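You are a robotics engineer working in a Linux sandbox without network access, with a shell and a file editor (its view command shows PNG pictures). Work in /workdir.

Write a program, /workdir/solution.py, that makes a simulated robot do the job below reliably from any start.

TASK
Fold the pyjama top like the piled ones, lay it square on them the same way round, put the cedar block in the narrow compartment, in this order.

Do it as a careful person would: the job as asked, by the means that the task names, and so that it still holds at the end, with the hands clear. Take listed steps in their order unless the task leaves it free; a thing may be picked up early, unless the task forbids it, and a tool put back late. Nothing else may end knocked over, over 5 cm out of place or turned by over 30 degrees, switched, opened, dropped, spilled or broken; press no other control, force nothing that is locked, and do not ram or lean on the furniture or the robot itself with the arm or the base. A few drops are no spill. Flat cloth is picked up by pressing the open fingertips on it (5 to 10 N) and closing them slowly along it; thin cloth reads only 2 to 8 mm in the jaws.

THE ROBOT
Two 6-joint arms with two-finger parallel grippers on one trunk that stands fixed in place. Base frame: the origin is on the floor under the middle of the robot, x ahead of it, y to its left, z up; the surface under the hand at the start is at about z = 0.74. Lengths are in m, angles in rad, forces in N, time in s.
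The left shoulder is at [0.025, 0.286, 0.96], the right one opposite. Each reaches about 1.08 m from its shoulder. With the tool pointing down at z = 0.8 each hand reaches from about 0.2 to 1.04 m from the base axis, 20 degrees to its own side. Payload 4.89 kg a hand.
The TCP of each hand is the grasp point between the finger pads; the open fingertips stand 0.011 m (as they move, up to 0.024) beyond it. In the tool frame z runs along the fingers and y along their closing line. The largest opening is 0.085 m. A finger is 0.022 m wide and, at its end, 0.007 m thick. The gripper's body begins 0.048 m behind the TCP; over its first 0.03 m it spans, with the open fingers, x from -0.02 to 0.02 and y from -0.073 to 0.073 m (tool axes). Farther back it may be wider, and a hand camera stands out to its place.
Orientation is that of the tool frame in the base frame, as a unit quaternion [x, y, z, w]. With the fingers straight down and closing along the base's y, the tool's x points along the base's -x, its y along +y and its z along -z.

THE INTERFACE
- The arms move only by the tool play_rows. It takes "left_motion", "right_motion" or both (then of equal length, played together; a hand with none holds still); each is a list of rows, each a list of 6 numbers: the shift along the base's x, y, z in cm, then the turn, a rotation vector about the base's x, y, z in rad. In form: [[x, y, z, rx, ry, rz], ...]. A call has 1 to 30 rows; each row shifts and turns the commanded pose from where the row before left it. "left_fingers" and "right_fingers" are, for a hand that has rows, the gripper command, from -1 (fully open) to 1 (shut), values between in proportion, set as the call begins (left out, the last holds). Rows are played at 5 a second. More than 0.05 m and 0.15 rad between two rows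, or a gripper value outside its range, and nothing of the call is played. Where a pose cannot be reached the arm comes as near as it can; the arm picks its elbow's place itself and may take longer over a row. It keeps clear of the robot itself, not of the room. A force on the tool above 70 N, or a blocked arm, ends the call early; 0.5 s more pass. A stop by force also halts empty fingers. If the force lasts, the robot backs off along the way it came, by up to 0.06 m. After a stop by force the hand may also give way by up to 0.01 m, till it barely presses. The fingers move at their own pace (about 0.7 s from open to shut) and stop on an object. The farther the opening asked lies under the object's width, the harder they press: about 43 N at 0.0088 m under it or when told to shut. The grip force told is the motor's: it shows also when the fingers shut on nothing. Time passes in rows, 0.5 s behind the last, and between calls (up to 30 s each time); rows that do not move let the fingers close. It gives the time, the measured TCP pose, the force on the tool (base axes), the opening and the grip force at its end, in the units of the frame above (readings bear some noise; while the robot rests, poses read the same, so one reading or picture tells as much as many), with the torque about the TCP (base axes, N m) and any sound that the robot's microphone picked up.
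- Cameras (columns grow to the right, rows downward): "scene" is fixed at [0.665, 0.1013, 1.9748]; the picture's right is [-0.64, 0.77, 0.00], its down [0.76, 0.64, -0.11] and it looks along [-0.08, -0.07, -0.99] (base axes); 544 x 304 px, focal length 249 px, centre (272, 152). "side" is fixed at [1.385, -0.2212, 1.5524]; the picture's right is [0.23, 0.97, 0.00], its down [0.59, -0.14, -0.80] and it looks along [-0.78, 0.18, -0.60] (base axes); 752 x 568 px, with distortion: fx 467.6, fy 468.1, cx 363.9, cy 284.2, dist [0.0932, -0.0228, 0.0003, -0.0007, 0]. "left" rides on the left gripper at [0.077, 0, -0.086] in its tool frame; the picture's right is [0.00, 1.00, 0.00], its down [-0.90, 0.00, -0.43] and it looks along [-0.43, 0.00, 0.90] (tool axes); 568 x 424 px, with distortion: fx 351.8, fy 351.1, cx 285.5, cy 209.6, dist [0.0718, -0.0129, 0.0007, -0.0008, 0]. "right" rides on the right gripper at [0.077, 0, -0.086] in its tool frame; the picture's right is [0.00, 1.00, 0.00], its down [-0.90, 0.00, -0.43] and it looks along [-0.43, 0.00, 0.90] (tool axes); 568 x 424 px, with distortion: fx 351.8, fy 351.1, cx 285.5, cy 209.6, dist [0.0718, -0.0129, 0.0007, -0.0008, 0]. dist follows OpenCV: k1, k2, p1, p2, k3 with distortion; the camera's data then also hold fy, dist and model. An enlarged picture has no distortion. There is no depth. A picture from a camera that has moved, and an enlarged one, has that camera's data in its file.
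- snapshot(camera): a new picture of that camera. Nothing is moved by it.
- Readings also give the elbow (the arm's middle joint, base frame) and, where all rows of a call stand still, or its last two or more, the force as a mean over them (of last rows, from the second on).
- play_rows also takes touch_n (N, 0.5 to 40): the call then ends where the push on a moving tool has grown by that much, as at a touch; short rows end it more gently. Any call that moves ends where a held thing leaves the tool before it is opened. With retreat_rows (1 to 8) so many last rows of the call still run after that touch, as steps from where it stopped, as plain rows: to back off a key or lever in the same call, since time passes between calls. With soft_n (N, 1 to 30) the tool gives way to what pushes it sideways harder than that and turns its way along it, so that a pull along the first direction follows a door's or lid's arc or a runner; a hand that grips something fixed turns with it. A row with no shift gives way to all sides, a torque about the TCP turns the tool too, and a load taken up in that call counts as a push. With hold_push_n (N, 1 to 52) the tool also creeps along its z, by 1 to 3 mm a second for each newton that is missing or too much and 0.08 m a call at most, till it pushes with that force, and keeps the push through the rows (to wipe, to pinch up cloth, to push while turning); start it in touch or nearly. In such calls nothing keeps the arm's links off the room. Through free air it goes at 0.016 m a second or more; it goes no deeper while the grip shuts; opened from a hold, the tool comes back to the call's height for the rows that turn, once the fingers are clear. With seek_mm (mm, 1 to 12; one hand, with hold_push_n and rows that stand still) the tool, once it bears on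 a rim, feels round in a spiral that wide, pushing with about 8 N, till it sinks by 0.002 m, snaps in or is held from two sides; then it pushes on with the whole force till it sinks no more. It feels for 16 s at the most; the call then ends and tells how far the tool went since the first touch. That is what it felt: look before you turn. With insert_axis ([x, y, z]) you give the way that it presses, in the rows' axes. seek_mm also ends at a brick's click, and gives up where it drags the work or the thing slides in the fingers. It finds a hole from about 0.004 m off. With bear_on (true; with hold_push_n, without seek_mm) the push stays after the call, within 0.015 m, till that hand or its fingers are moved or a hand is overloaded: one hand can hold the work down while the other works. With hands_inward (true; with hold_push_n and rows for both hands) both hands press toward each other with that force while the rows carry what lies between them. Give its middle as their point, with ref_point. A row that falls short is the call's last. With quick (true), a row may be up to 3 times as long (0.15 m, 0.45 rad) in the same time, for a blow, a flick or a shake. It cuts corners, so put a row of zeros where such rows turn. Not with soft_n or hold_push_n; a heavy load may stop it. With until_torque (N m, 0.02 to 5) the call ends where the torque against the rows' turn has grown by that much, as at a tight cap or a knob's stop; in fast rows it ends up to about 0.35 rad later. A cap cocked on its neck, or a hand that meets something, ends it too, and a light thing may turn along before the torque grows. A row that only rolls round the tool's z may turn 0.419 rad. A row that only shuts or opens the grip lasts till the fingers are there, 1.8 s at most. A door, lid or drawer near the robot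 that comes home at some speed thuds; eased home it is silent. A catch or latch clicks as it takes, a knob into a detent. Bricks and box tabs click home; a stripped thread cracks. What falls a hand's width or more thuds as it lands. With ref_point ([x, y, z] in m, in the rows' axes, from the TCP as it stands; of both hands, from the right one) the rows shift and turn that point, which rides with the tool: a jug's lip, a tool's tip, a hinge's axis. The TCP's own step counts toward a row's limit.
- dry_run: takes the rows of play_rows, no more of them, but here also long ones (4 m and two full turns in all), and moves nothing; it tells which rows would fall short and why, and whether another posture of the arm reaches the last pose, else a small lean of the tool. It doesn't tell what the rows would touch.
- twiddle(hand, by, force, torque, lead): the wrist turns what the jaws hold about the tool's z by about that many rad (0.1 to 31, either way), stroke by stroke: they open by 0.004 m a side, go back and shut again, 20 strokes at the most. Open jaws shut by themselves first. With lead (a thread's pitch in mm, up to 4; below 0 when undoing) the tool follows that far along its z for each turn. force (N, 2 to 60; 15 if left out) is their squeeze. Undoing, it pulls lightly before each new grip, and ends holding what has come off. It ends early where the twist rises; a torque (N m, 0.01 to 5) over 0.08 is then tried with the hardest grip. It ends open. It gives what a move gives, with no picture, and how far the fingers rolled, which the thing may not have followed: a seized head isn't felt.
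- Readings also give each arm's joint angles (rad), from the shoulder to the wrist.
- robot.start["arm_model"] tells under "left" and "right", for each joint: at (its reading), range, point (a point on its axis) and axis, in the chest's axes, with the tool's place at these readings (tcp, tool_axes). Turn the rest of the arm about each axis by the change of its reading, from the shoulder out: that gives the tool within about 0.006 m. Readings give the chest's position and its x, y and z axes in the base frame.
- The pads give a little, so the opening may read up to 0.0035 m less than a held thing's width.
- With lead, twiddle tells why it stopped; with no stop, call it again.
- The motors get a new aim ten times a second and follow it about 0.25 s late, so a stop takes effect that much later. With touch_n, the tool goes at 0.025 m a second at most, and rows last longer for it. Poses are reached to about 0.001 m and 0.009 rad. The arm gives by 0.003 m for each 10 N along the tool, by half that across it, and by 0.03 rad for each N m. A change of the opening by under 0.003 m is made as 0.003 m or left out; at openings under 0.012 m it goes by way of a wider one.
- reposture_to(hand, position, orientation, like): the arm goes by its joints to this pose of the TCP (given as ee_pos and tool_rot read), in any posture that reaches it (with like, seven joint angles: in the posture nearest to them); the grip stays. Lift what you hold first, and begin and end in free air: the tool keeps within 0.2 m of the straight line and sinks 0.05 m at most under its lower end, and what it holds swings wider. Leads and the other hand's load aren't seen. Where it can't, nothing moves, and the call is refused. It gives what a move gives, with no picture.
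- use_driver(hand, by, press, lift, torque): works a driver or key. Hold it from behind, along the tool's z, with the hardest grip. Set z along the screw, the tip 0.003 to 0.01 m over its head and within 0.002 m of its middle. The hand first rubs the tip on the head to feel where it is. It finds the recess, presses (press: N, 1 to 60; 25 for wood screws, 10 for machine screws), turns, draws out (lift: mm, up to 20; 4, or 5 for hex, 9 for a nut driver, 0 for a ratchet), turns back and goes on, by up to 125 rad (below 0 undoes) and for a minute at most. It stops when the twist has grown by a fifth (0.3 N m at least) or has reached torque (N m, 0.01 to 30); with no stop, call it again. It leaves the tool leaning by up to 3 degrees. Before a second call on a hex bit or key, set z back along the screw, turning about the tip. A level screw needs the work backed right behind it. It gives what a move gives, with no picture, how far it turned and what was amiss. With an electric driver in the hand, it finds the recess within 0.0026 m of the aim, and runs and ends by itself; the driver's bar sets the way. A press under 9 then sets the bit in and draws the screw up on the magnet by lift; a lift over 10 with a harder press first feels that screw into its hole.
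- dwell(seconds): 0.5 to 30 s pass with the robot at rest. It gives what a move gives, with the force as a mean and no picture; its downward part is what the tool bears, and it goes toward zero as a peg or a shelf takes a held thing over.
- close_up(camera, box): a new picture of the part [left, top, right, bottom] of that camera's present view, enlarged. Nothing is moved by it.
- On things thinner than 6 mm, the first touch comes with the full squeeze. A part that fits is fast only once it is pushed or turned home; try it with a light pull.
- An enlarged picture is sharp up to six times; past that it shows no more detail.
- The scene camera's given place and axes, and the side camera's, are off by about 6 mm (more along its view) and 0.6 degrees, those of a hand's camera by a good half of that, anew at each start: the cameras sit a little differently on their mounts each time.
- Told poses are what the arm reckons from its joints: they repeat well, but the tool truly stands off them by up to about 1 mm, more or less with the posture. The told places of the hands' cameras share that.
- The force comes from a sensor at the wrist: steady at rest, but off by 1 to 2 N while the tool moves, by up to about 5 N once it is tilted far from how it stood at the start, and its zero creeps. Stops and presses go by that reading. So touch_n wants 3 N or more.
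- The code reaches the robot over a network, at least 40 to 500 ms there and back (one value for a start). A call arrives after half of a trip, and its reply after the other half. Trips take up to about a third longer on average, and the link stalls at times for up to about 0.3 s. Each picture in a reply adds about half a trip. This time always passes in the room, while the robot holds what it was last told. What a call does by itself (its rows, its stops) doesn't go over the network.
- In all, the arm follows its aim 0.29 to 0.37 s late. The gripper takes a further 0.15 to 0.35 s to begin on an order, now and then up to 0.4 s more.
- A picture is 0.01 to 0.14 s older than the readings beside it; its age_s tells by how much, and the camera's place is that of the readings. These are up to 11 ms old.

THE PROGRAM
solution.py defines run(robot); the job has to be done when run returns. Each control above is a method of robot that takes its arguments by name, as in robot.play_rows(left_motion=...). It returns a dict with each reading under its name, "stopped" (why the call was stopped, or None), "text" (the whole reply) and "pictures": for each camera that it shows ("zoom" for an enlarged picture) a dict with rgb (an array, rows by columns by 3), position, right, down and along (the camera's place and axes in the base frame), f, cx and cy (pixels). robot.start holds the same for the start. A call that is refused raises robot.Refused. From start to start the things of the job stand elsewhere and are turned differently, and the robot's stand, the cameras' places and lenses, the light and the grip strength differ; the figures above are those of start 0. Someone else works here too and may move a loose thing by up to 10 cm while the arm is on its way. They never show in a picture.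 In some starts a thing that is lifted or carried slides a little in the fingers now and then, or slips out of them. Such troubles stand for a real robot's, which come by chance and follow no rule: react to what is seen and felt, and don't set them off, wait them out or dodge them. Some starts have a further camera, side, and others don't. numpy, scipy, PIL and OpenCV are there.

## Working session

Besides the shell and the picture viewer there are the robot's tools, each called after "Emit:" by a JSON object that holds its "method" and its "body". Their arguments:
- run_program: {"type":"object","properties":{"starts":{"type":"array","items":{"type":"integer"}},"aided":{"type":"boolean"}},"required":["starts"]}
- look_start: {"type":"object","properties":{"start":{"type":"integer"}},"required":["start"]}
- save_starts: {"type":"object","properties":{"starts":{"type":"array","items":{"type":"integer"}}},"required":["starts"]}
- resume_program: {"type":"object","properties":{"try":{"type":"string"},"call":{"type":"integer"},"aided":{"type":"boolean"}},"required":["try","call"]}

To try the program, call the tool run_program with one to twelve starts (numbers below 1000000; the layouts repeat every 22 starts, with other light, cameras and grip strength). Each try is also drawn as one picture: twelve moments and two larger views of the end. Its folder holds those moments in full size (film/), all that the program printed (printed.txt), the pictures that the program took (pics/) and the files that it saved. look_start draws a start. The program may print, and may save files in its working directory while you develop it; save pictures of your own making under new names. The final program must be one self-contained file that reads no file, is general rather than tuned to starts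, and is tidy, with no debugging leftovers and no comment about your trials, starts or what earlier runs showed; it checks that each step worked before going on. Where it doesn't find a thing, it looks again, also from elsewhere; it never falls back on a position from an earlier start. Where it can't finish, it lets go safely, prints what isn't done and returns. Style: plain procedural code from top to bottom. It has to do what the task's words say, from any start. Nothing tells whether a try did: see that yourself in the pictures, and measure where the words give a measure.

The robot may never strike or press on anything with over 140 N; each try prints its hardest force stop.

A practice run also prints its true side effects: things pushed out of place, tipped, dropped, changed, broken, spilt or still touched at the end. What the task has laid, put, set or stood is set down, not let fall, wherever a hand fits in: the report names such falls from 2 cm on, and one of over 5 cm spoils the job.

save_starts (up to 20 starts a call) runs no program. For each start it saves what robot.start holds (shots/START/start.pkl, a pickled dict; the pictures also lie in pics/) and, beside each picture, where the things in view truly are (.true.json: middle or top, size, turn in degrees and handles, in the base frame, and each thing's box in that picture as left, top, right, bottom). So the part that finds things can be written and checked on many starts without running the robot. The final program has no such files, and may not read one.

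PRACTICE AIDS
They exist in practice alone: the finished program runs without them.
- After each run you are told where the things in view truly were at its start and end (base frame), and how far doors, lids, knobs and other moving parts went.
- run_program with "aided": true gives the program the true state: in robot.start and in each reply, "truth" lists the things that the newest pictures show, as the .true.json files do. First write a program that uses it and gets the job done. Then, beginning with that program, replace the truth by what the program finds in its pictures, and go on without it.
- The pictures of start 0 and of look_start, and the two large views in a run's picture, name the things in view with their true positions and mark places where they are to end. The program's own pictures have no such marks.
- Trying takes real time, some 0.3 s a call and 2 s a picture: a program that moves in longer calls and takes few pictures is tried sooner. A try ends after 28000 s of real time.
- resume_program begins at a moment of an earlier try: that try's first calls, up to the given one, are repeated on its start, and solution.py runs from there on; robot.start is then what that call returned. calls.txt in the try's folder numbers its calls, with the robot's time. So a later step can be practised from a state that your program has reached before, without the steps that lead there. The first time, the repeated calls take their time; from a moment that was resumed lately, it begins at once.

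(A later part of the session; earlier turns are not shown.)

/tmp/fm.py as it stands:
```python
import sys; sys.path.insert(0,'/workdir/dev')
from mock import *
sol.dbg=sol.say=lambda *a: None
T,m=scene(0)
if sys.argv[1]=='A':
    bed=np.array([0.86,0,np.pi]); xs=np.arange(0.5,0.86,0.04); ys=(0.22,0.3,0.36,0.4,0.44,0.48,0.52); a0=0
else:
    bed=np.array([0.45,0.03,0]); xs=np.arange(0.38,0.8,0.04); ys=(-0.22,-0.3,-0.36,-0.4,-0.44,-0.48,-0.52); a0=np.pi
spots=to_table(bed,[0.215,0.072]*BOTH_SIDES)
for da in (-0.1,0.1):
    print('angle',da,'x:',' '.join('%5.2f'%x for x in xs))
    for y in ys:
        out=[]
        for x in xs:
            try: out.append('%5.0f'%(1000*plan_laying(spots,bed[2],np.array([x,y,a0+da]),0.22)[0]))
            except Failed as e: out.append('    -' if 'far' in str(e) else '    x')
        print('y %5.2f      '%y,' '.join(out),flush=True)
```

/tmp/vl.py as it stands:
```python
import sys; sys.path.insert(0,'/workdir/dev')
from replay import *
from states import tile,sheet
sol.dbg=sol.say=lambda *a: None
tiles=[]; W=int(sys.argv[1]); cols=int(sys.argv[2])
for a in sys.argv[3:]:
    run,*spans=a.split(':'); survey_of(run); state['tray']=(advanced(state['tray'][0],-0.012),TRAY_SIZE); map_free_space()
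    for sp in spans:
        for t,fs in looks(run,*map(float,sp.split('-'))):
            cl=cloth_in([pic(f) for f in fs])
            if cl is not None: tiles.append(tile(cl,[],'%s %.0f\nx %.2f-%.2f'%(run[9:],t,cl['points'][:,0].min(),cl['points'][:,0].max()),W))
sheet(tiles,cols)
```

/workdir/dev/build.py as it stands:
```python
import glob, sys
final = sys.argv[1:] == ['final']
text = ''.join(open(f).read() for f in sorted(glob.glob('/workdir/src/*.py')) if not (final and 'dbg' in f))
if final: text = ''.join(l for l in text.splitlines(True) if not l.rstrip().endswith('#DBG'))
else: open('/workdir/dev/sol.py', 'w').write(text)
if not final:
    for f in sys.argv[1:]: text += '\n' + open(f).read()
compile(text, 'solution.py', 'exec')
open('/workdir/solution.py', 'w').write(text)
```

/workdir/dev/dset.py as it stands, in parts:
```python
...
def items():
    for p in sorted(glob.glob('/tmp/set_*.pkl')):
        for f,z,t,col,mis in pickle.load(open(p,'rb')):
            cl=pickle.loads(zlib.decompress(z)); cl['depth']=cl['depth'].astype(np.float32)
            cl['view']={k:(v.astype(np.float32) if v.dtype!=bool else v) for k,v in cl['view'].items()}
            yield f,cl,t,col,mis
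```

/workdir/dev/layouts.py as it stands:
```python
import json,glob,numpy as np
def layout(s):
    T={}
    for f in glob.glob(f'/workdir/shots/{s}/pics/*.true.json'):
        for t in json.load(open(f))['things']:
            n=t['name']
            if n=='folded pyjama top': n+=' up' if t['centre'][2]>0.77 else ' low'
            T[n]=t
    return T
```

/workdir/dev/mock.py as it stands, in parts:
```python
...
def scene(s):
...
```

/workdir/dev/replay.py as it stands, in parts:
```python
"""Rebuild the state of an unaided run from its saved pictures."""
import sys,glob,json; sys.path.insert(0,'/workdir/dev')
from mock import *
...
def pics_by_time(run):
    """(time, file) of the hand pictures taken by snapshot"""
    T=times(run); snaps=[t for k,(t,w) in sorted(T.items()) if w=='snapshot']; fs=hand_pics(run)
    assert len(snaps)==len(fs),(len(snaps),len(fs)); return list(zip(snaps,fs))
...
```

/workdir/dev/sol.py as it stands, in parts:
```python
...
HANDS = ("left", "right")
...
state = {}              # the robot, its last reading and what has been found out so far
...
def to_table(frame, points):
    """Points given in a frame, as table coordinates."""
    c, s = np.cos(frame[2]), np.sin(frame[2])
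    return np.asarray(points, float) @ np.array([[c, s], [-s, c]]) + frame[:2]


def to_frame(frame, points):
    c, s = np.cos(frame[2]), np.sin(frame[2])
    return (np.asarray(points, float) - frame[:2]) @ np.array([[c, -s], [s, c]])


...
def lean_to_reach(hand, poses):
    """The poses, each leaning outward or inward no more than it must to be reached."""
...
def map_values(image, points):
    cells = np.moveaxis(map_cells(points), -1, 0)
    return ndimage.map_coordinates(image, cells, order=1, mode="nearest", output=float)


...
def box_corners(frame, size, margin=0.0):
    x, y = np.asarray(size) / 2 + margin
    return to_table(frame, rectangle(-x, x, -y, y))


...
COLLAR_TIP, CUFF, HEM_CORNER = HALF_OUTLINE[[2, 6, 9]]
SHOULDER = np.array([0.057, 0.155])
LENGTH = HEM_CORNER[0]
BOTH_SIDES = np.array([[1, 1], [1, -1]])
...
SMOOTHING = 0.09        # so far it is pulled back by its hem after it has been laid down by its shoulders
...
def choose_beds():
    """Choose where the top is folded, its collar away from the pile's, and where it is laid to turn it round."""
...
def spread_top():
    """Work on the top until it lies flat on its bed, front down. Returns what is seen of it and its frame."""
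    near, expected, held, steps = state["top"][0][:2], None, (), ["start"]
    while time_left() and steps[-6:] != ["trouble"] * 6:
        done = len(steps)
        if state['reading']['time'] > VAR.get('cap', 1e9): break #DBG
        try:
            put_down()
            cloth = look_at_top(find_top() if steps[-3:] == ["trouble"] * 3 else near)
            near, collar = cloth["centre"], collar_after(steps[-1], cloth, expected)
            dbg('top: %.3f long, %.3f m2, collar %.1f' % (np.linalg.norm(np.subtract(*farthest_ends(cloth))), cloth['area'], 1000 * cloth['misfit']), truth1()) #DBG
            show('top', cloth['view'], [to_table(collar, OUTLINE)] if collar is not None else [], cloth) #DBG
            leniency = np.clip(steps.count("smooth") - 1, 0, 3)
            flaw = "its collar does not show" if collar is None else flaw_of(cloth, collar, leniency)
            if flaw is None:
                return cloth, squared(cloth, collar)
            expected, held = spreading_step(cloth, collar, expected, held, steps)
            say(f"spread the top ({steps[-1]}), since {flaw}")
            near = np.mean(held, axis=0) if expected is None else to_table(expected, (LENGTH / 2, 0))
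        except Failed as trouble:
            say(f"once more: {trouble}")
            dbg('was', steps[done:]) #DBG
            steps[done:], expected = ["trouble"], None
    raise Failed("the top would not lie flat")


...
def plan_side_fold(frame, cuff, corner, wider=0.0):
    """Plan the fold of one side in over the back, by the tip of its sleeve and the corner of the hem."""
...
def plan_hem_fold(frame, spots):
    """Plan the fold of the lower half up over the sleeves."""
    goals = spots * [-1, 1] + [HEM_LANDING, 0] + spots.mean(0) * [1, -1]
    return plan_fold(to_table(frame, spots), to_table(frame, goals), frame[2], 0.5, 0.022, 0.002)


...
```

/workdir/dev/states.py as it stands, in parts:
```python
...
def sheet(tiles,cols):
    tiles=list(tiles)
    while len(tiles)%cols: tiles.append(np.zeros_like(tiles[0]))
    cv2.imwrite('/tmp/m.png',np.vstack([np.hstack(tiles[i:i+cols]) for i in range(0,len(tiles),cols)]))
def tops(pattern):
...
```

```bash
cd /workdir; for s in 66 70 71 74 76 81 82 84 99 107; do echo "== $s"; grep -v "camera:" runs/027_start$s/printed.txt | cut -c1-130 | awk '{printf "%s | ", $0} END {print ""}' | sed 's/  */ /g; s/spread the top //g; s/, since its collar does not show//g; s/folding //g' | cut -c1-1400; done
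```

```text
== 66
 51.2 s (draw) | 83.0 s (draw) | 115.8 s (ends) | 149.2 s (ends) | 181.5 s (hem) | 215.2 s (shoulders), since its front is up | 236.7 s (smooth), since it is off its bed | 240.1 s one side in | 265.1 s the other side in | 286.8 s the hem up | 318.1 s sliding the tray within reach of both hands | 344.9 s laying the top on the pile | 376.9 s the top's edges lie within 13 mm of the pile's, its collar 3 mm off the middle, and 5 mm stick out | 376.9 s pushing the tray back | 426.4 s the hands are at rest | 
== 70
 54.9 s (draw) | 88.4 s (draw) | 120.9 s (ends) | 149.4 s (shoulders), since its front is up | 181.9 s (shoulders) | 213.6 s (draw) | 246.8 s (ends) | 276.2 s (shoulders), since it is not drawn out | 301.4 s (smooth) | 332.8 s (shoulders), since its collar is curled | 353.7 s (smooth) | 389.0 s (hem) | 417.6 s (shoulders), since it is not drawn out | 439.7 s (smooth) | 473.8 s (hem) | 477.1 s one side in | 501.6 s the other side in | 521.6 s the hem up | 556.9 s laying the top on the pile | 591.3 s the top's edges lie within 10 mm of the pile's, its collar 15 mm off the middle, and 13 mm stick out | 591.3 s not yet: the top on the pile is not square | 606.8 s fetching the top from the tray | 678.8 s (draw) | 712.6 s (shoulders), since it is not drawn out | 744.4 s (shoulders) | 773.7 s (draw) | 805.4 s (ends) | 837.0 s (hem) | 869.2 s (shoulders), since it is not drawn out | 890.6 s (smooth), since it is off its bed | 893.8 s one side in | 914.0 s the other side in | 940.2 s the hem up | 975.5 s laying the top on the pile | 1016.6 s the top's edges lie within 15 mm of the pile's, its collar 8 mm off the middle, and 4 mm stick out | 1046.9 s the hands are at rest | 
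== 71
 56.5 s (draw) | 86.5 s (draw) | 119.7 s (draw) | 148.0 s (draw) | 179.2 s (ends) | 210.6 s (shoulders), since it is not drawn out | 233.9 s (smooth) | 239.2 s one side in | 265.9 s the other side in | 291.1 s the hem up | 314.4 s not yet: the folded top is not of the piled ones' size | 346.5 s (draw) | 378.9 s (draw) | 409.9 s (shoulders), since it is not drawn out | 440.6 s (hem) | 476.4 s (shoulders), since its front is up | 503.9 s (smooth), since its collar is curled | 509.2 s one side in | 532.4 s the other side in | 559.7 s the hem up | 589.8 s sliding the tray within reach of both hands | 621.4 s laying the top on the pile | 654.8 s the top's edges lie within 16 mm of the pile's, its collar 15 mm off the middle, and 6 mm stick out | 654.8 s pushing the tray back | 706.6 s the hands are at rest | 
== 74
 55.6 s (draw) | 90.7 s (draw) | 121.5 s (ends) | 150.4 s (ends) | 183.7 s (draw) | 215.5 s (ends) | 245.4 s (hem) | 274.2 s (shoulders), since its front is up | 298.7 s (smooth), since its collar is curled | 331.7 s (shoulders), since its collar is curled | 352.7 s (smooth), since it is off its bed | 355.9 s one side in | 380.4 s the other side in | 401.5 s the hem up | 432.4 s sliding the tray within reach of both hands | 457.1 s laying the top on the pile | 487.8 s the top's edges lie within 8 mm of the pile's, its collar 6 mm off the middle, and 5 mm stick out | 487.8 s pushing the tray back | 536.3 s the hands are at rest | 
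== 76
 53.5 s (draw) | 86.6 s (draw) | 121.2 s (ends) | 148.6 s (shoulders), since its front is up | 176.2 s (smooth), since it is off its bed | 181.0 s one side in | 212.1 s the other side in | 237.7 s the hem up | 265.9 s sliding the tray within reach of both hands | 295.8 s laying the top on the pile | 329.6 s the top's edges lie within 15 mm of the pile's, its collar 9 mm off the middle, and 10 mm stick out | 329.6 s not yet: the top on the pile stands out | 348.8 s fetching the top from the tray | 390.9 s pushing the tray back | 446.3 s (draw) | 477.2 s (draw) | 505.2 s (ends) | 535.6 s (shoulders), since it is not drawn out | 558.5 s (smooth), since it is off its bed | 589.0 s (shoulders), since a sleeve is not spread | 613.7 s (smooth), since it is off its bed | 618.4 s one side in | 646.5 s the other side in | 672.9 s the hem up | 700.5 s sliding the tray within reach of both hands | 730.1 s laying the top on the pile | 763.9 s the top's edges lie within 12 mm of the pile's, its collar 0 mm off the middle, and 6 mm stick out | 763.9 s pushing the tray back | 814.7 s the hands are at rest | 
== 81
 73.9 s (draw) | 103.6 s (draw) | 136.6 s (draw) | 167.3 s (ends) | 201.3 s (hem) | 235.4 s (draw) | 266.2 s (draw) | 293.6 s (ends) | 319.4 s (ends) | 349.9 s (draw) | 387.7 s (draw) | 420.0 s (ends) | 447.4 s (draw) | 479.1 s (ends) | 512.3 s (hem) | 536.5 s once more: stopped in row 11 (right hand): the held thing left the tool; the commanded pose is now the measured one | 580.8 s (draw) | 614.5 s (draw) | 642.3 s (ends) | 670.5 s (shoulders), since it is not drawn out | 695.1 s (smooth), since it is off its bed | 698.5 s one side in | 719.9 s the other side in | 741.9 s the hem up | 772.6 s sliding the tray within reach of both hands | 805.4 s laying the top on the pile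 | 836.6 s the top's edges lie within 10 mm of the pile's, its collar 3 mm off the middle, and 10 mm stick out | 836.6 s pushing the tray back | 917.0 s the hands are at rest | 
== 82
 55.8 s (draw) | 91.5 s (draw) | 123.6 s (ends) | 152.6 s (shoulders), since its front is up | 186.7 s (shoulders), since its front is up | 206.6 s (smooth) | 241.4 s (hem) | 270.0 s (shoulders), since a sleeve is not spread | 289.3 s (smooth) | 292.4 s one side in | 317.1 s the other side in | 342.5 s the hem up | 374.1 s laying the top on the pile | 404.5 s the top's edges lie within 12 mm of the pile's, its collar 17 mm off the middle, and 4 mm stick out | 416.7 s once more: the cedar block is not in the fingers | 450.0 s the hands are at rest | 
== 84
 53.3 s (draw) | 82.2 s (draw) | 111.4 s (ends) | 143.7 s (shoulders), since its front is up | 169.3 s (smooth), since its collar is curled | 196.6 s (shoulders), since its collar is curled | 216.4 s (smooth), since its collar is curled | 249.0 s (shoulders), since its collar is curled | 269.4 s (smooth) | 272.8 s one side in | 295.4 s the other side in | 315.9 s the hem up | 341.9 s sliding the tray within reach of both hands | 370.6 s laying the top on the pile | 403.1 s the top's edges lie within 12 mm of the pile's, its collar 14 mm off the middle, and 4 mm stick out | 403.1 s pushing the tray back | 454.8 s the hands are at rest | 
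== 99
 62.6 s (draw) | 92.7 s (draw) | 127.1 s (ends) | 157.3 s (shoulders), since its front is up | 184.7 s (smooth), since its collar is curled | 219.4 s (shoulders), since its collar is curled | 246.3 s (smooth) | 249.6 s one side in | 273.5 s the other side in | 300.2 s the hem up | 331.8 s sliding the tray within reach of both hands | 363.7 s laying the top on the pile | 391.6 s not yet: stopped in row 3 (left hand): the arm was blocked (arm near the other arm); the commanded pose is now the measu | 394.8 s not yet: a hand fell short of its goal | 396.9 s fetching the top from the tray | 398.0 s not yet: a hand fell short of its goal | 399.1 s fetching the top from the tray | 400.2 s not yet: a hand fell short of its goal | 401.3 s fetching the top from the tray | 445.8 s pushing the tray back | 498.7 s (draw) | 534.2 s (draw) | 571.4 s (ends) | 607.7 s (hem) | 644.5 s (shoulders), since its front is up | 680.2 s (smooth), since it is not drawn out | 711.5 s (shoulders), since it is not drawn out | 734.3 s (smooth) | 737.6 s one side in | 760.0 s the other side in | 785.5 s the hem up | 816.4 s not yet: the folded top is not of the piled ones' size | 859.1 s (draw) | 895.2 s (draw) | 928.6 s (ends) | 962.5 s (ends) | 991.8 s (hem) | 1020.7 s (shoulders), since it is not drawn out | 1043.1 s (smooth) | 1047.2 s one side in | 1078.8 s the other side in | 1107.3 s the hem up | 1136
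== 107
 67.5 s (draw) | 100.4 s (draw) | 129.9 s (ends) | 159.5 s (hem) | 186.5 s (shoulders), since its front is up | 217.3 s (shoulders) | 237.7 s (smooth) | 270.1 s (hem) | 302.6 s (shoulders), since a sleeve is not spread | 322.6 s (smooth) | 325.8 s one side in | 352.4 s the other side in | 416.7 s not yet: the fingers hold no cloth | 434.0 s fetching the top from the tray | 501.3 s (draw) | 533.6 s (draw) | 558.4 s (ends) | 589.6 s (hem) | 618.4 s (shoulders), since its front is up | 649.0 s (shoulders) | 673.5 s (smooth) | 704.7 s (shoulders), since its collar is curled | 729.3 s (smooth) | 733.5 s one side in | 761.5 s the other side in | 787.5 s the hem up | 824.0 s laying the top on the pile | 854.3 s the top's edges lie within 4 mm of the pile's, its collar 14 mm off the middle, and 4 mm stick out | 885.9 s the hands are at rest | 
```

```bash
cd /workdir; cat > /tmp/endv.py <<'E'
import sys; sys.path.insert(0,'/workdir/dev')
from replay import *
import re
ims=[]
for run in sys.argv[2:]:
    txt=open('/workdir/runs/%s/printed.txt'%run).read()
    ts=[float(l.split()[0]) for l in txt.splitlines() if "edges lie within" in l]
    if not ts: continue
    t,f=min(pics_by_time(run),key=lambda p:abs(p[0]-ts[-1]))
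    im=cv2.imread(f); im=im[10:330,110:460]; im=cv2.resize(im,None,fx=float(sys.argv[1]),fy=float(sys.argv[1]),interpolation=cv2.INTER_AREA)
    cv2.putText(im,run[9:],(4,16),0,0.5,(0,0,255),1); ims.append(im)
n=5 if len(ims)<=10 else 6
while len(ims)%n: ims.append(0*ims[0])
cv2.imwrite('/tmp/m.png',np.vstack([np.hstack(ims[i:i+n]) for i in range(0,len(ims),n)]))
E
python3 /tmp/endv.py 0.8 $(for s in 66 70 71 74 76 81 82 84 99 107; do echo 027_start$s; done)
```

```text
(no output)
```

View /tmp/m.png

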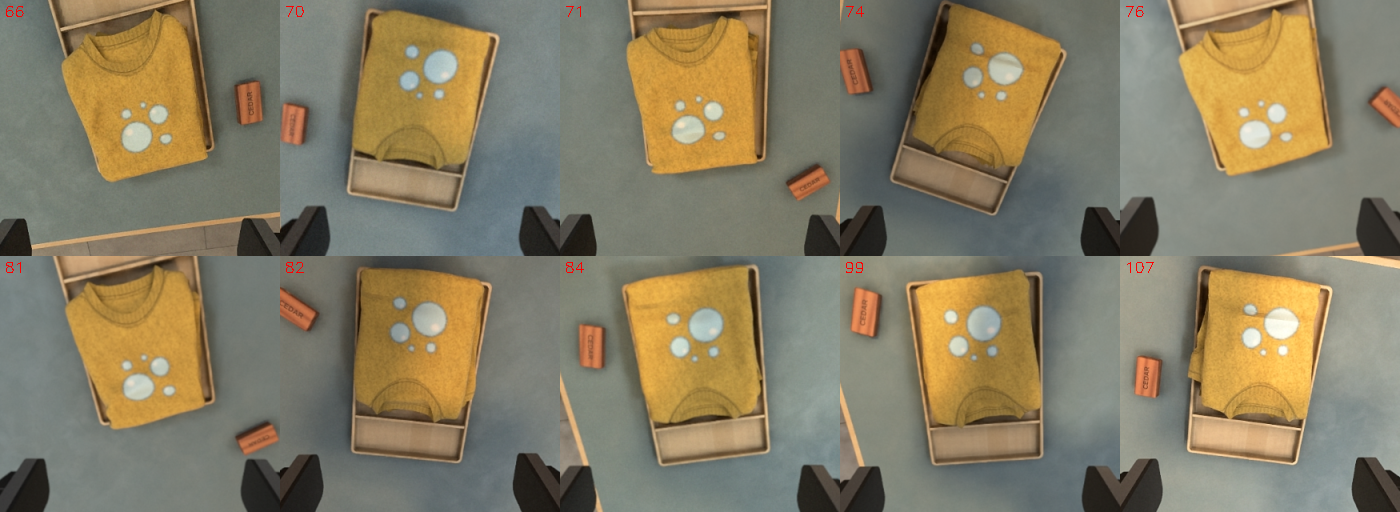

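```bash
cd /workdir; python3 dev/build.py; cat > /tmp/geo.py <<'E'
import sys; sys.path.insert(0,'/workdir/dev')
from mock import *
sol.dbg=sol.say=lambda *a: None
for s in range(22):
    T,m=scene(s); c=box_corners(*state['table']); tr=state['tray'][0]; b=state['block'][0]
    print(s,'near %.2f far %.2f y %.2f..%.2f'%(c[:,0].min(),c[:,0].max(),c[:,1].min(),c[:,1].max()),'tray',tr.round(2),'pile',state['pile'].round(2),'block in tray',to_frame(tr,b[:2]).round(2),'heap',state['top'][0][:2].round(2))
E
python3 /tmp/geo.py
```

```text
0 near 0.21 far 0.98 y -0.62..0.59 tray [0.73 0.33 0.07] pile [0.78 0.33 0.09] block in tray [0.04 0.18] heap [ 0.6  -0.49]
1 near 0.26 far 1.04 y -0.67..0.55 tray [ 0.83  0.28 -0.05] pile [ 0.87  0.28 -0.05] block in tray [-0.06  0.21] heap [ 0.63 -0.55]
2 near 0.26 far 1.03 y -0.63..0.59 tray [0.77 0.33 0.1 ] pile [0.82 0.34 0.14] block in tray [0.12 0.2 ] heap [ 0.63 -0.49]
3 near 0.21 far 0.98 y -0.68..0.55 tray [ 0.73  0.29 -0.1 ] pile [ 0.77  0.29 -0.07] block in tray [-0.03  0.22] heap [ 0.62 -0.56]
4 near 0.31 far 1.08 y -0.64..0.57 tray [ 0.55 -0.39  3.05] pile [ 0.5  -0.38  3.07] block in tray [-0.05  0.22] heap [0.77 0.51]
5 near 0.21 far 0.98 y -0.52..0.69 tray [0.76 0.44 0.05] pile [0.81 0.44 0.07] block in tray [0.01 0.19] heap [ 0.54 -0.41]
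6 near 0.30 far 1.08 y -0.58..0.65 tray [ 0.87  0.38 -0.1 ] pile [ 0.91  0.37 -0.07] block in tray [-0.01  0.2 ] heap [ 0.66 -0.43]
7 near 0.21 far 0.98 y -0.68..0.54 tray [0.73 0.29 0.02] pile [0.77 0.28 0.03] block in tray [0.09 0.21] heap [ 0.62 -0.56]
8 near 0.21 far 0.97 y -0.54..0.67 tray [ 0.44 -0.29 -3.14] pile [ 0.4  -0.29 -3.12] block in tray [-0.03  0.21] heap [0.65 0.55]
9 near 0.21 far 0.98 y -0.72..0.48 tray [ 0.74  0.24 -0.07] pile [ 0.78  0.23 -0.05] block in tray [-0.03  0.18] heap [ 0.62 -0.6 ]
10 near 0.31 far 1.08 y -0.68..0.54 tray [0.86 0.29 0.05] pile [0.9  0.29 0.05] block in tray [-0.04  0.21] heap [ 0.64 -0.54]
11 near 0.21 far 0.98 y -0.73..0.47 tray [ 0.43 -0.48  3.07] pile [ 0.39 -0.48  3.07] block in tray [0.01 0.18] heap [0.68 0.38]
12 near 0.21 far 0.99 y -0.63..0.58 tray [ 0.72  0.34 -0.02] pile [0.76 0.34 0.  ] block in tray [0.03 0.17] heap [ 0.51 -0.53]
13 near 0.26 far 1.03 y -0.63..0.59 tray [ 0.82  0.34 -0.05] pile [ 0.86  0.34 -0.05] block in tray [0.03 0.19] heap [ 0.68 -0.51]
14 near 0.31 far 1.08 y -0.58..0.64 tray [0.86 0.38 0.  ] pile [0.9  0.38 0.02] block in tray [0.05 0.17] heap [ 0.68 -0.47]
15 near 0.37 far 1.14 y -0.63..0.59 tray [0.9  0.34 0.07] pile [0.94 0.34 0.07] block in tray [0.02 0.18] heap [ 0.72 -0.5 ]
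16 near 0.26 far 1.03 y -0.59..0.63 tray [ 0.52 -0.34 -3.07] pile [ 0.48 -0.34 -3.05] block in tray [0.09 0.21] heap [0.69 0.52]
17 near 0.26 far 1.04 y -0.63..0.59 tray [ 0.81  0.34 -0.03] pile [0.86 0.33 0.  ] block in tray [0.01 0.2 ] heap [ 0.57 -0.51]
18 near 0.21 far 1.06 y -0.73..0.48 tray [ 0.44 -0.49  3.12] pile [ 0.4  -0.48 -3.14] block in tray [-0.04  0.18] heap [0.69 0.38]
19 near 0.46 far 1.23 y -0.59..0.63 tray [ 0.68 -0.33 -3.07] pile [ 0.64 -0.33 -3.04] block in tray [-0.01  0.18] heap [0.91 0.53]
20 near 0.41 far 1.18 y -0.58..0.64 tray [0.97 0.38 0.07] pile [1.02 0.38 0.07] block in tray [-0.03  0.2 ] heap [ 0.81 -0.47]
21 near 0.42 far 1.19 y -0.57..0.64 tray [ 0.97  0.38 -0.07] pile [ 1.01  0.38 -0.07] block in tray [-0.09  0.18] heap [ 0.82 -0.47]
```

```bash
cd /workdir; cat > /tmp/beds.py <<'E'
import sys; sys.path.insert(0,'/workdir/dev')
from mock import *
sol.dbg=sol.say=lambda *a: None
def lean(g): return np.linalg.norm(g[4:])*np.sign(np.cross(g[4:],[0,0])[...]+1) 
for s in map(int,sys.argv[1:]):
    T,m=scene(s); t=time.time(); choose_beds(); t=time.time()-t; bed=state['bed']; c=box_corners(*state['table'])
    room=lambda p: map_values(state['room'],to_table(bed,p)).min()
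    out='s%d %.1fs near %.2f bed %s hemroom %.3f sleeveroom %.3f collarroom %.3f'%(s,t,c[:,0].min(),bed.round(3),room(HEM_CORNER*BOTH_SIDES),room((SHOULDER-[SMOOTHING,0])*BOTH_SIDES),room((COLLAR_TIP-[SMOOTHING,0])*BOTH_SIDES))
    for side in BOTH_SIDES:
        sc,g,f=plan_side_fold(bed,CUFF*side,HEM_CORNER*side)
        out+='\n    side %.3f'%sc+' '.join(' %s at %s yaw %.2f tilt %s'%(h[0],g[h][:2].round(2),g[h][3],g[h][4:].round(2)) for h in HANDS)
    sc,g,f=plan_hem_fold(bed,[LENGTH,0.07]*BOTH_SIDES)
    out+='\n    hem %.3f'%sc+' '.join(' %s tilt %s land %s'%(h[0],g[h][4:].round(2),lean_to_reach(h,f[h][-1:])[0][4:].round(2)) for h in HANDS)
    print(out,flush=True)
E
python3 /tmp/beds.py 19 20 21 15 4 11 2>&1 | grep -v Warn
```

```text
s19 12.4s near 0.46 bed [0.5   0.025 0.   ] hemroom 0.111 sleeveroom 0.006 collarroom -0.051
    side -0.060 l at [0.9  0.17] yaw 0.00 tilt [ 0. -0.]  r at [0.62 0.26] yaw 0.90 tilt [ 0.23 -0.19]
    side -0.047 l at [ 0.62 -0.21] yaw -0.90 tilt [-0.23 -0.19]  r at [ 0.9  -0.12] yaw 0.00 tilt [ 0. -0.]
    hem -0.030 l tilt [-0.22 -0.  ] land [-0.  -0.5]  r tilt [ 0.42 -0.  ] land [ 0.  -0.5]
s20 0.6s near 0.41 bed [0.838 0.    3.142] hemroom 0.011 sleeveroom 0.107 collarroom 0.215
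    side 0.040 l at [ 0.43 -0.14] yaw 0.00 tilt [ 0. -0.]  r at [ 0.72 -0.23] yaw 0.00 tilt [ 0. -0.]
    side 0.040 l at [0.72 0.23] yaw 0.00 tilt [ 0. -0.]  r at [0.43 0.15] yaw 0.00 tilt [ 0. -0.]
    hem 0.034 l tilt [-0. -0.] land [-0.07  0.35]  r tilt [ 0. -0.] land [0.07 0.35]
s21 0.7s near 0.42 bed [0.85  0.    3.142] hemroom 0.015 sleeveroom 0.118 collarroom 0.218
    side 0.040 l at [ 0.45 -0.14] yaw 0.00 tilt [ 0. -0.]  r at [ 0.73 -0.23] yaw 0.00 tilt [ 0. -0.]
    side 0.040 l at [0.73 0.23] yaw 0.00 tilt [ 0. -0.]  r at [0.45 0.15] yaw 0.00 tilt [ 0. -0.]
    hem 0.034 l tilt [-0. -0.] land [-0.09  0.31]  r tilt [ 0. -0.] land [0.09 0.31]
s15 0.9s near 0.37 bed [ 0.8   -0.05   3.142] hemroom 0.015 sleeveroom 0.116 collarroom 0.224
    side 0.040 l at [ 0.4  -0.19] yaw 0.00 tilt [ 0. -0.]  r at [ 0.68 -0.28] yaw 0.00 tilt [ 0. -0.]
    side 0.040 l at [0.68 0.18] yaw 0.00 tilt [ 0. -0.]  r at [0.4 0.1] yaw 0.00 tilt [ 0. -0.]
    hem 0.034 l tilt [-0. -0.] land [-0.06  0.4 ]  r tilt [ 0. -0.] land [0.  0.5]
s4 3.4s near 0.31 bed [0.388 0.    0.15 ] hemroom 0.224 sleeveroom 0.019 collarroom -0.022
    side 0.024 l at [0.76 0.2 ] yaw 0.15 tilt [ 0. -0.]  r at [0.47 0.25] yaw 0.15 tilt [ 0. -0.]
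    side 0.023 l at [ 0.81 -0.08] yaw 0.15 tilt [ 0.   -0.02]  r at [ 0.54 -0.21] yaw 0.15 tilt [ 0. -0.]
    hem 0.034 l tilt [-0. -0.] land [ 0.07 -0.49]  r tilt [0. 0.] land [ 0.07 -0.49]
s11 0.6s near 0.21 bed [ 0.338 -0.025  0.15 ] hemroom 0.207 sleeveroom 0.069 collarroom 0.028
    side 0.039 l at [0.71 0.18] yaw 0.15 tilt [ 0. -0.]  r at [0.42 0.22] yaw 0.15 tilt [ 0. -0.]
    side 0.039 l at [ 0.76 -0.11] yaw 0.15 tilt [ 0. -0.]  r at [ 0.49 -0.24] yaw 0.15 tilt [ 0. -0.]
    hem 0.034 l tilt [-0. -0.] land [ 0.07 -0.49]  r tilt [0. 0.] land [ 0.07 -0.49]
```

```bash
cd /workdir; python3 /tmp/vl.py 250 6 027_start107:320-420 027_start107:725-800; awk '$2>350 && $2<418' runs/027_start107/calls.txt | cut -c1-150 | head -50
```

```text
161 352.4 s play_rows
162 352.4 s snapshot
163 352.5 s snapshot
164 358.5 s play_rows
165 359.8 s play_rows
166 361.0 s play_rows
167 362.9 s play_rows
168 364.4 s play_rows
169 365.9 s play_rows
170 367.3 s play_rows
171 372.4 s play_rows
172 372.5 s snapshot
173 372.6 s snapshot
174 378.5 s play_rows
175 379.7 s play_rows
176 381.0 s play_rows
177 383.5 s play_rows
178 385.0 s play_rows
179 386.4 s play_rows
180 387.9 s play_rows
181 393.0 s play_rows
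182 393.0 s snapshot
183 393.1 s snapshot
184 399.9 s play_rows
185 401.3 s play_rows
186 402.6 s play_rows
187 406.3 s play_rows
188 408.6 s play_rows
189 410.1 s play_rows
190 411.6 s play_rows
191 416.7 s play_rows
192 416.7 s snapshot
193 416.8 s snapshot
```

View /tmp/m.png

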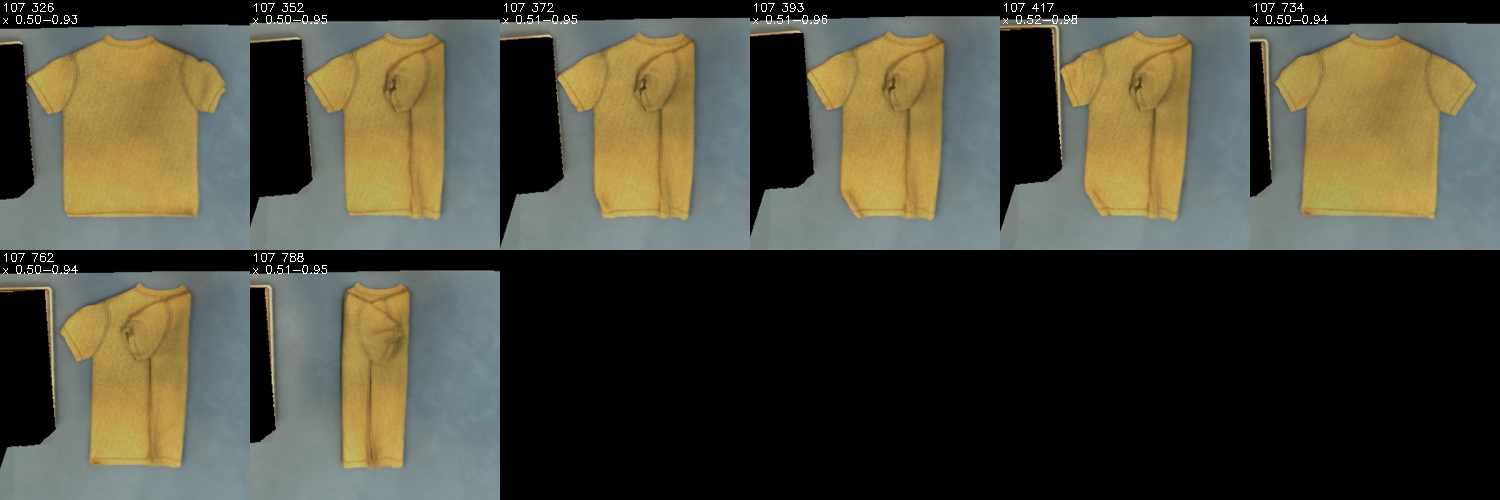

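```bash
cd /workdir; sed -i 's/ys=(0.22,0.3,0.36,0.4,0.44,0.48,0.52)/ys=(0.22,0.26,0.3,0.34,0.38,0.42)/; s/ys=(-0.22,-0.3,-0.36,-0.4,-0.44,-0.48,-0.52)/ys=(-0.22,-0.26,-0.3,-0.34,-0.38,-0.42)/' /tmp/fm.py; (time python3 /tmp/fm.py A) > /tmp/a.txt 2>&1 & (time python3 /tmp/fm.py B) > /tmp/b.txt 2>&1; wait; cat /tmp/a.txt /tmp/b.txt
```

```text
angle -0.1 x:  0.50  0.54  0.58  0.62  0.66  0.70  0.74  0.78  0.82
y  0.22         -29    34    34    34    34    34    34    34    34
y  0.26           -    34    34    34    34    34    34    34   -32
y  0.30           -    26    34    34    34    34    34    -8     -
y  0.34           -    10    23    29    33    34     8     -     -
y  0.38           -     4    12    20    28    14     -     -     -
y  0.42         -71     4     8    21    10     -     -     -     -
angle 0.1 x:  0.50  0.54  0.58  0.62  0.66  0.70  0.74  0.78  0.82
y  0.22         -10    34    34    34    34    34    34    34   -33
y  0.26           -    34    34    34    34    34    34    -4     -
y  0.30           -     5    34    34    34    34    15     -     -
y  0.34           -   -15    34    34    34    25     -     -     -
y  0.38           -   -18    34    34    26     -     -     -     -
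y  0.42           -   -16    29    17     -     -     -     -     -

real	0m5.496s
user	0m5.409s
sys	0m0.032s
angle -0.1 x:  0.38  0.42  0.46  0.50  0.54  0.58  0.62  0.66  0.70  0.74  0.78
y -0.22           -    34    34    34    34    34    34    34    34    22     -
y -0.26           -     6    34    34    34    34    34    34    34     -     -
y -0.30           -   -27    34    34    34    34    34    34   -20     -     -
y -0.34           -     -    34    34    34    34    34    -4     -     -     -
y -0.38           -   -56    34    34    34    34     3     -     -     -     -
y -0.42           -   -44    27    34    34     2     -     -     -     -     -
angle 0.1 x:  0.38  0.42  0.46  0.50  0.54  0.58  0.62  0.66  0.70  0.74  0.78
y -0.22         -38    34    34    34    34    34    34    34    34    34    24
y -0.26           -    32    34    34    34    34    34    34    34    34     x
y -0.30           -     3    34    34    34    34    34    34    34    -7     -
y -0.34           -   -18    28    33    34    34    34    34    17     -     -
y -0.38           -   -18    16    22    27    31    34    32     -     -     -
y -0.42           -     4     5    12    18    23    29     -     -     -     -

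real	0m11.579s
user	0m11.538s
sys	0m0.020s
```

```bash
cd /workdir; awk '$2>375 && $2<412' runs/027_start99/calls.txt | cut -c1-200; tail -12 runs/027_start99/printed.txt; ls runs/027_start99/pics | sed -n '40,70p' | tr '\n' ' '
```

```text
169 377.3 s play_rows
170 384.3 s play_rows
171 388.8 s play_rows
172 390.3 s play_rows
173 391.6 s play_rows
174 393.5 s play_rows
175 394.8 s play_rows
176 396.9 s play_rows
177 398.0 s play_rows
178 399.1 s play_rows
179 400.2 s play_rows
180 401.3 s play_rows
181 406.6 s play_rows
182 406.9 s snapshot
183 409.6 s play_rows
 962.5 s  spread the top (ends), since its collar does not show
 991.8 s  spread the top (hem), since its collar does not show
1020.7 s  spread the top (shoulders), since it is not drawn out
1043.1 s  spread the top (smooth), since its collar does not show
1047.2 s  folding one side in
1078.8 s  folding the other side in
1107.3 s  folding the hem up
1136.8 s  sliding the tray within reach of both hands
1171.6 s  laying the top on the pile
1210.0 s  the top's edges lie within 5 mm of the pile's, its collar 2 mm off the middle, and 6 mm stick out
1210.0 s  pushing the tray back
1267.7 s  the hands are at rest
046_left.png 047_right.json 047_right.png 064_left.json 064_left.png 065_right.json 065_right.png 081_left.json 081_left.png 082_right.json 082_right.png 097_left.json 097_left.png 098_right.json 098_right.png 112_left.json 112_left.png 113_right.json 113_right.png 127_left.json 127_left.png 128_right.json 128_right.png 141_left.json 141_left.png 142_right.json 142_right.png 154_left.json 154_left.png 155_right.json 155_right.png 
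```

```bash
cd /workdir; cat /tmp/pk.py; time python3 /tmp/pk.py 027 2>&1 | tail -40; grep -h "packet\|on pile" runs/025_start*/log.txt | cut -c1-230 | head -50
```

```text
import sys,re; sys.path.insert(0,'/workdir/dev')
from replay import *
sol.dbg=sol.say=lambda *a: None
for d in sorted(glob.glob('/workdir/runs/%s_start*'%sys.argv[1])):
    run=d.split('/')[-1]; survey_of(run); state['tray']=(advanced(state['tray'][0],-0.012),TRAY_SIZE); map_free_space(); out=[]
    L=open(d+'/printed.txt').read().splitlines()
    for i,l in enumerate(L):
        if 'folding the hem' in l:
            t0=float(l.split()[0]); t1=float(L[i+1].split()[0])
            for t,fs in looks(run,t0+1,t1+0.1):
                cl=cloth_in([pic(f) for f in fs],TABLE_Z+0.014)
                if cl is not None and len(fs)==1 and cl['whole'] and cl['area']<0.05:
                    b,s=bounding_box(cl['outline']); out.append('%.0fx%.0f/%.2f%s'%(*(1000*s),cl['area']/s.prod(),'!' if 'size' in L[i+1] else '')); break
    print(run,*out,flush=True)
027_start107 216x170/0.91
027_start20 216x176/0.91 206x184/0.95! 224x166/0.93! 213x179/0.94 212x172/0.93
027_start21 216x176/0.93 214x176/0.96 216x174/0.94 211x176/0.95 213x171/0.93 216x184/0.93
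027_start66 221x180/0.92
027_start70 221x176/0.91 225x178/0.93
027_start71 216x166/0.94! 218x186/0.91
027_start74 219x176/0.94
027_start76 218x179/0.93 214x179/0.95
027_start81 217x174/0.91
027_start82 216x180/0.94
027_start84 221x184/0.90
027_start99 226x170/0.89 222x169/0.91
[1492 271.9] packet 0.217 x 0.179 fill 0.920 {'top_z': 0.782, 'lies_open': 0.26}
[1534 306.0] packet 0.218 x 0.179 fill 0.918 {'top_z': 0.782, 'lies_open': 0.26}
[1754 338.5] on pile: beyond [-0. 17.  8.  7.] print [-16.   4.] 0.97 neck [-14.   6.] bulge [12.  3.] creases 0 TRUE c [[-93, -92], [-102, 93], [117, -82], [110, 84]] neck [-102.    8.] mid [14. -2.] top 0.822
[2217 406.5] packet 0.214 x 0.175 fill 0.933 {'top_z': 0.784, 'lies_open': 0.25}
[2253 441.5] packet 0.215 x 0.175 fill 0.933 {'top_z': 0.784, 'lies_open': 0.25}
[2394 472.4] on pile: beyond [ 3.  6.  5. 17.] print [-9. 10.] 1.04 neck [-11.  17.] bulge [8. 8.] creases 0 TRUE c [[-104, -72], [-94, 102], [104, -80], [112, 81]] neck [-106.   13.] mid [12.  8.] top 0.823
[3652 839.4] packet 0.219 x 0.170 fill 0.939 {'top_z': 0.777, 'lies_open': 0.25}
[3686 882.6] packet 0.219 x 0.170 fill 0.935 {'top_z': 0.777, 'lies_open': 0.25}
[3818 923.8] on pile: beyond [-5. -4.  9. 12.] print [-10.  11.] 1.04 neck [-11.  17.] bulge [ 2. 11.] creases 0 TRUE c [[-94, -84], [-93, 100], [110, -82], [115, 79]] neck [-100.   10.] mid [15.  2.] top 0.822
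[2854 666.6] packet 0.216 x 0.178 fill 0.938 {'top_z': 0.777, 'lies_open': 0.25}
[2864 679.7] packet 0.216 x 0.179 fill 0.938 {'top_z': 0.777, 'lies_open': 0.25}
[3053 713.5] on pile: beyond [-2.  7.  8.  8.] print [-4.  7.] 1.02 neck [-6.  6.] bulge [7. 5.] creases 0 TRUE c [[-94, -85], [-89, 99], [105, -87], [116, 81]] neck [-100.    4.] mid [16.  0.] top 0.820
[2263 506.8] packet 0.224 x 0.172 fill 0.936 {'top_z': 0.776, 'lies_open': 0.26}
[2300 551.8] packet 0.224 x 0.172 fill 0.936 {'top_z': 0.776, 'lies_open': 0.26}
[2520 592.1] on pile: beyond [ 8.  2.  3. 10.] print [-17.   6.] 0.98 neck [-18.   2.] bulge [3. 9.] creases 0 TRUE c [[-95, -97], [-102, 84], [110, -86], [107, 85]] neck [-110.   -2.] mid [12.  1.] top 0.820
[2906 738.7] packet 0.225 x 0.175 fill 0.937 {'top_z': 0.777, 'lies_open': 0.26}
[2914 750.8] packet 0.226 x 0.175 fill 0.935 {'top_z': 0.777, 'lies_open': 0.26}
[3037 788.3] on pile: beyond [10.  9.  6.  9.] print [-16.   3.] 1.00 neck [-23.  -3.] bulge [13.  5.] creases 0 TRUE c [[-100, -90], [-106, 95], [115, -81], [112, 82]] neck [-112.   -0.] mid [9. 1.] top 0.819
[1851 310.3] packet 0.222 x 0.172 fill 0.956 {'top_z': 0.778, 'lies_open': 0.25}
[1881 338.1] packet 0.222 x 0.172 fill 0.954 {'top_z': 0.778, 'lies_open': 0.25}
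[2088 367.1] on pile: beyond [ 4. -0.  8.  3.] print [-11.   3.] 1.07 neck [-14.   8.] bulge [5. 3.] creases 0 TRUE c [[-101, -84], [-97, 95], [108, -84], [117, 85]] neck [-106.    6.] mid [16.  2.] top 0.821
[2693 559.9] packet 0.223 x 0.171 fill 0.934 {'top_z': 0.781, 'lies_open': 0.25}
[2729 598.2] packet 0.223 x 0.171 fill 0.937 {'top_z': 0.781, 'lies_open': 0.25}
[2865 633.3] on pile: beyond [ 5. -1. 10.  5.] print [-10.   7.] 1.06 neck [-11.  15.] bulge [6. 4.] creases 0 TRUE c [[-99, -81], [-94, 92], [112, -84], [118, 78]] neck [-100.   14.] mid [18.  3.] top 0.821
[2260 467.3] packet 0.214 x 0.175 fill 0.949 {'top_z': 0.78, 'lies_open': 0.25}
[2301 514.2] packet 0.214 x 0.175 fill 0.949 {'top_z': 0.78, 'lies_open': 0.25}
[2453 551.4] on pile: beyond [14. 15.  0.  2.] print [-13.  -6.] 1.00 neck [-12. -17.] bulge [6. 6.] creases 0 TRUE c [[-94, -103], [-107, 71], [108, -85], [105, 85]] neck [-109.  -15.] mid [ 9. -5.] top 0.822
[1569 266.2] packet 0.222 x 0.174 fill 0.931 {'top_z': 0.778, 'lies_open': 0.25}
[1608 298.6] packet 0.222 x 0.174 fill 0.930 {'top_z': 0.778, 'lies_open': 0.25}
[1834 328.8] on pile: beyond [ 3. -1.  8. -0.] print [-10.  -1.] 1.03 neck [-12.   2.] bulge [2. 2.] creases 0 TRUE c [[-101, -86], [-99, 88], [107, -86], [114, 84]] neck [-107.    3.] mid [14. -1.] top 0.817
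[1466 263.6] packet 0.219 x 0.169 fill 0.934 {'top_z': 0.776, 'lies_open': 0.24}
[1498 294.8] packet 0.220 x 0.169 fill 0.932 {'top_z': 0.776, 'lies_open': 0.24}
[1739 324.9] on pile: beyond [ 2. -5.  5.  9.] print [-17.   4.] 0.95 neck [-15.  12.] bulge [3. 6.] creases 0 TRUE c [[-105, -78], [-100, 98], [108, -83], [112, 87]] neck [-104.   10.] mid [10.  4.] top 0.818
[1822 328.0] packet 0.222 x 0.164 fill 0.949 {'top_z': 0.78, 'lies_open': 0.24}
[1831 337.4] packet 0.220 x 0.166 fill 0.941 {'top_z': 0.78, 'lies_open': 0.24}
[1984 370.0] on pile: beyond [ 4.  9.  3. -6.] print [-18. -11.] 1.13 neck [-21. -18.] bulge [7. 4.] creases 0 TRUE c [[-109, -86], [-110, 78], [106, -78], [103, 80]] neck [-108.  -15.] mid [6. 1.] top 0.824
real	0m12.180s
user	0m20.216s
sys	0m0.555s
```

```bash
cd /workdir; python3 - <<'E'
import sys; sys.path.insert(0,'/workdir/dev')
from layouts import layout
for s in (0,4): 
    T=layout(s)
    for k in T:
        if 'folded' in k: print(k,{a:b for a,b in T[k].items() if a!='box'})
E
```

```text
folded pyjama top up {'name': 'folded pyjama top', 'centre': [0.778, 0.327, 0.777], 'size': [0.189, 0.229, 0.021], 'yaw': 95.0, 'tilt': 0, 'foot_top_z': [0.767, 0.788]}
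folded pyjama top low {'name': 'folded pyjama top', 'centre': [0.764, 0.331, 0.756], 'size': [0.189, 0.229, 0.021], 'yaw': 93.0, 'tilt': 0, 'foot_top_z': [0.744, 0.768]}
folded pyjama top up {'name': 'folded pyjama top', 'centre': [0.504, -0.378, 0.777], 'size': [0.189, 0.229, 0.021], 'yaw': -94.0, 'tilt': 0, 'foot_top_z': [0.767, 0.788]}
folded pyjama top low {'name': 'folded pyjama top', 'centre': [0.514, -0.39, 0.756], 'size': [0.189, 0.229, 0.021], 'yaw': -96.0, 'tilt': 0, 'foot_top_z': [0.744, 0.768]}
```

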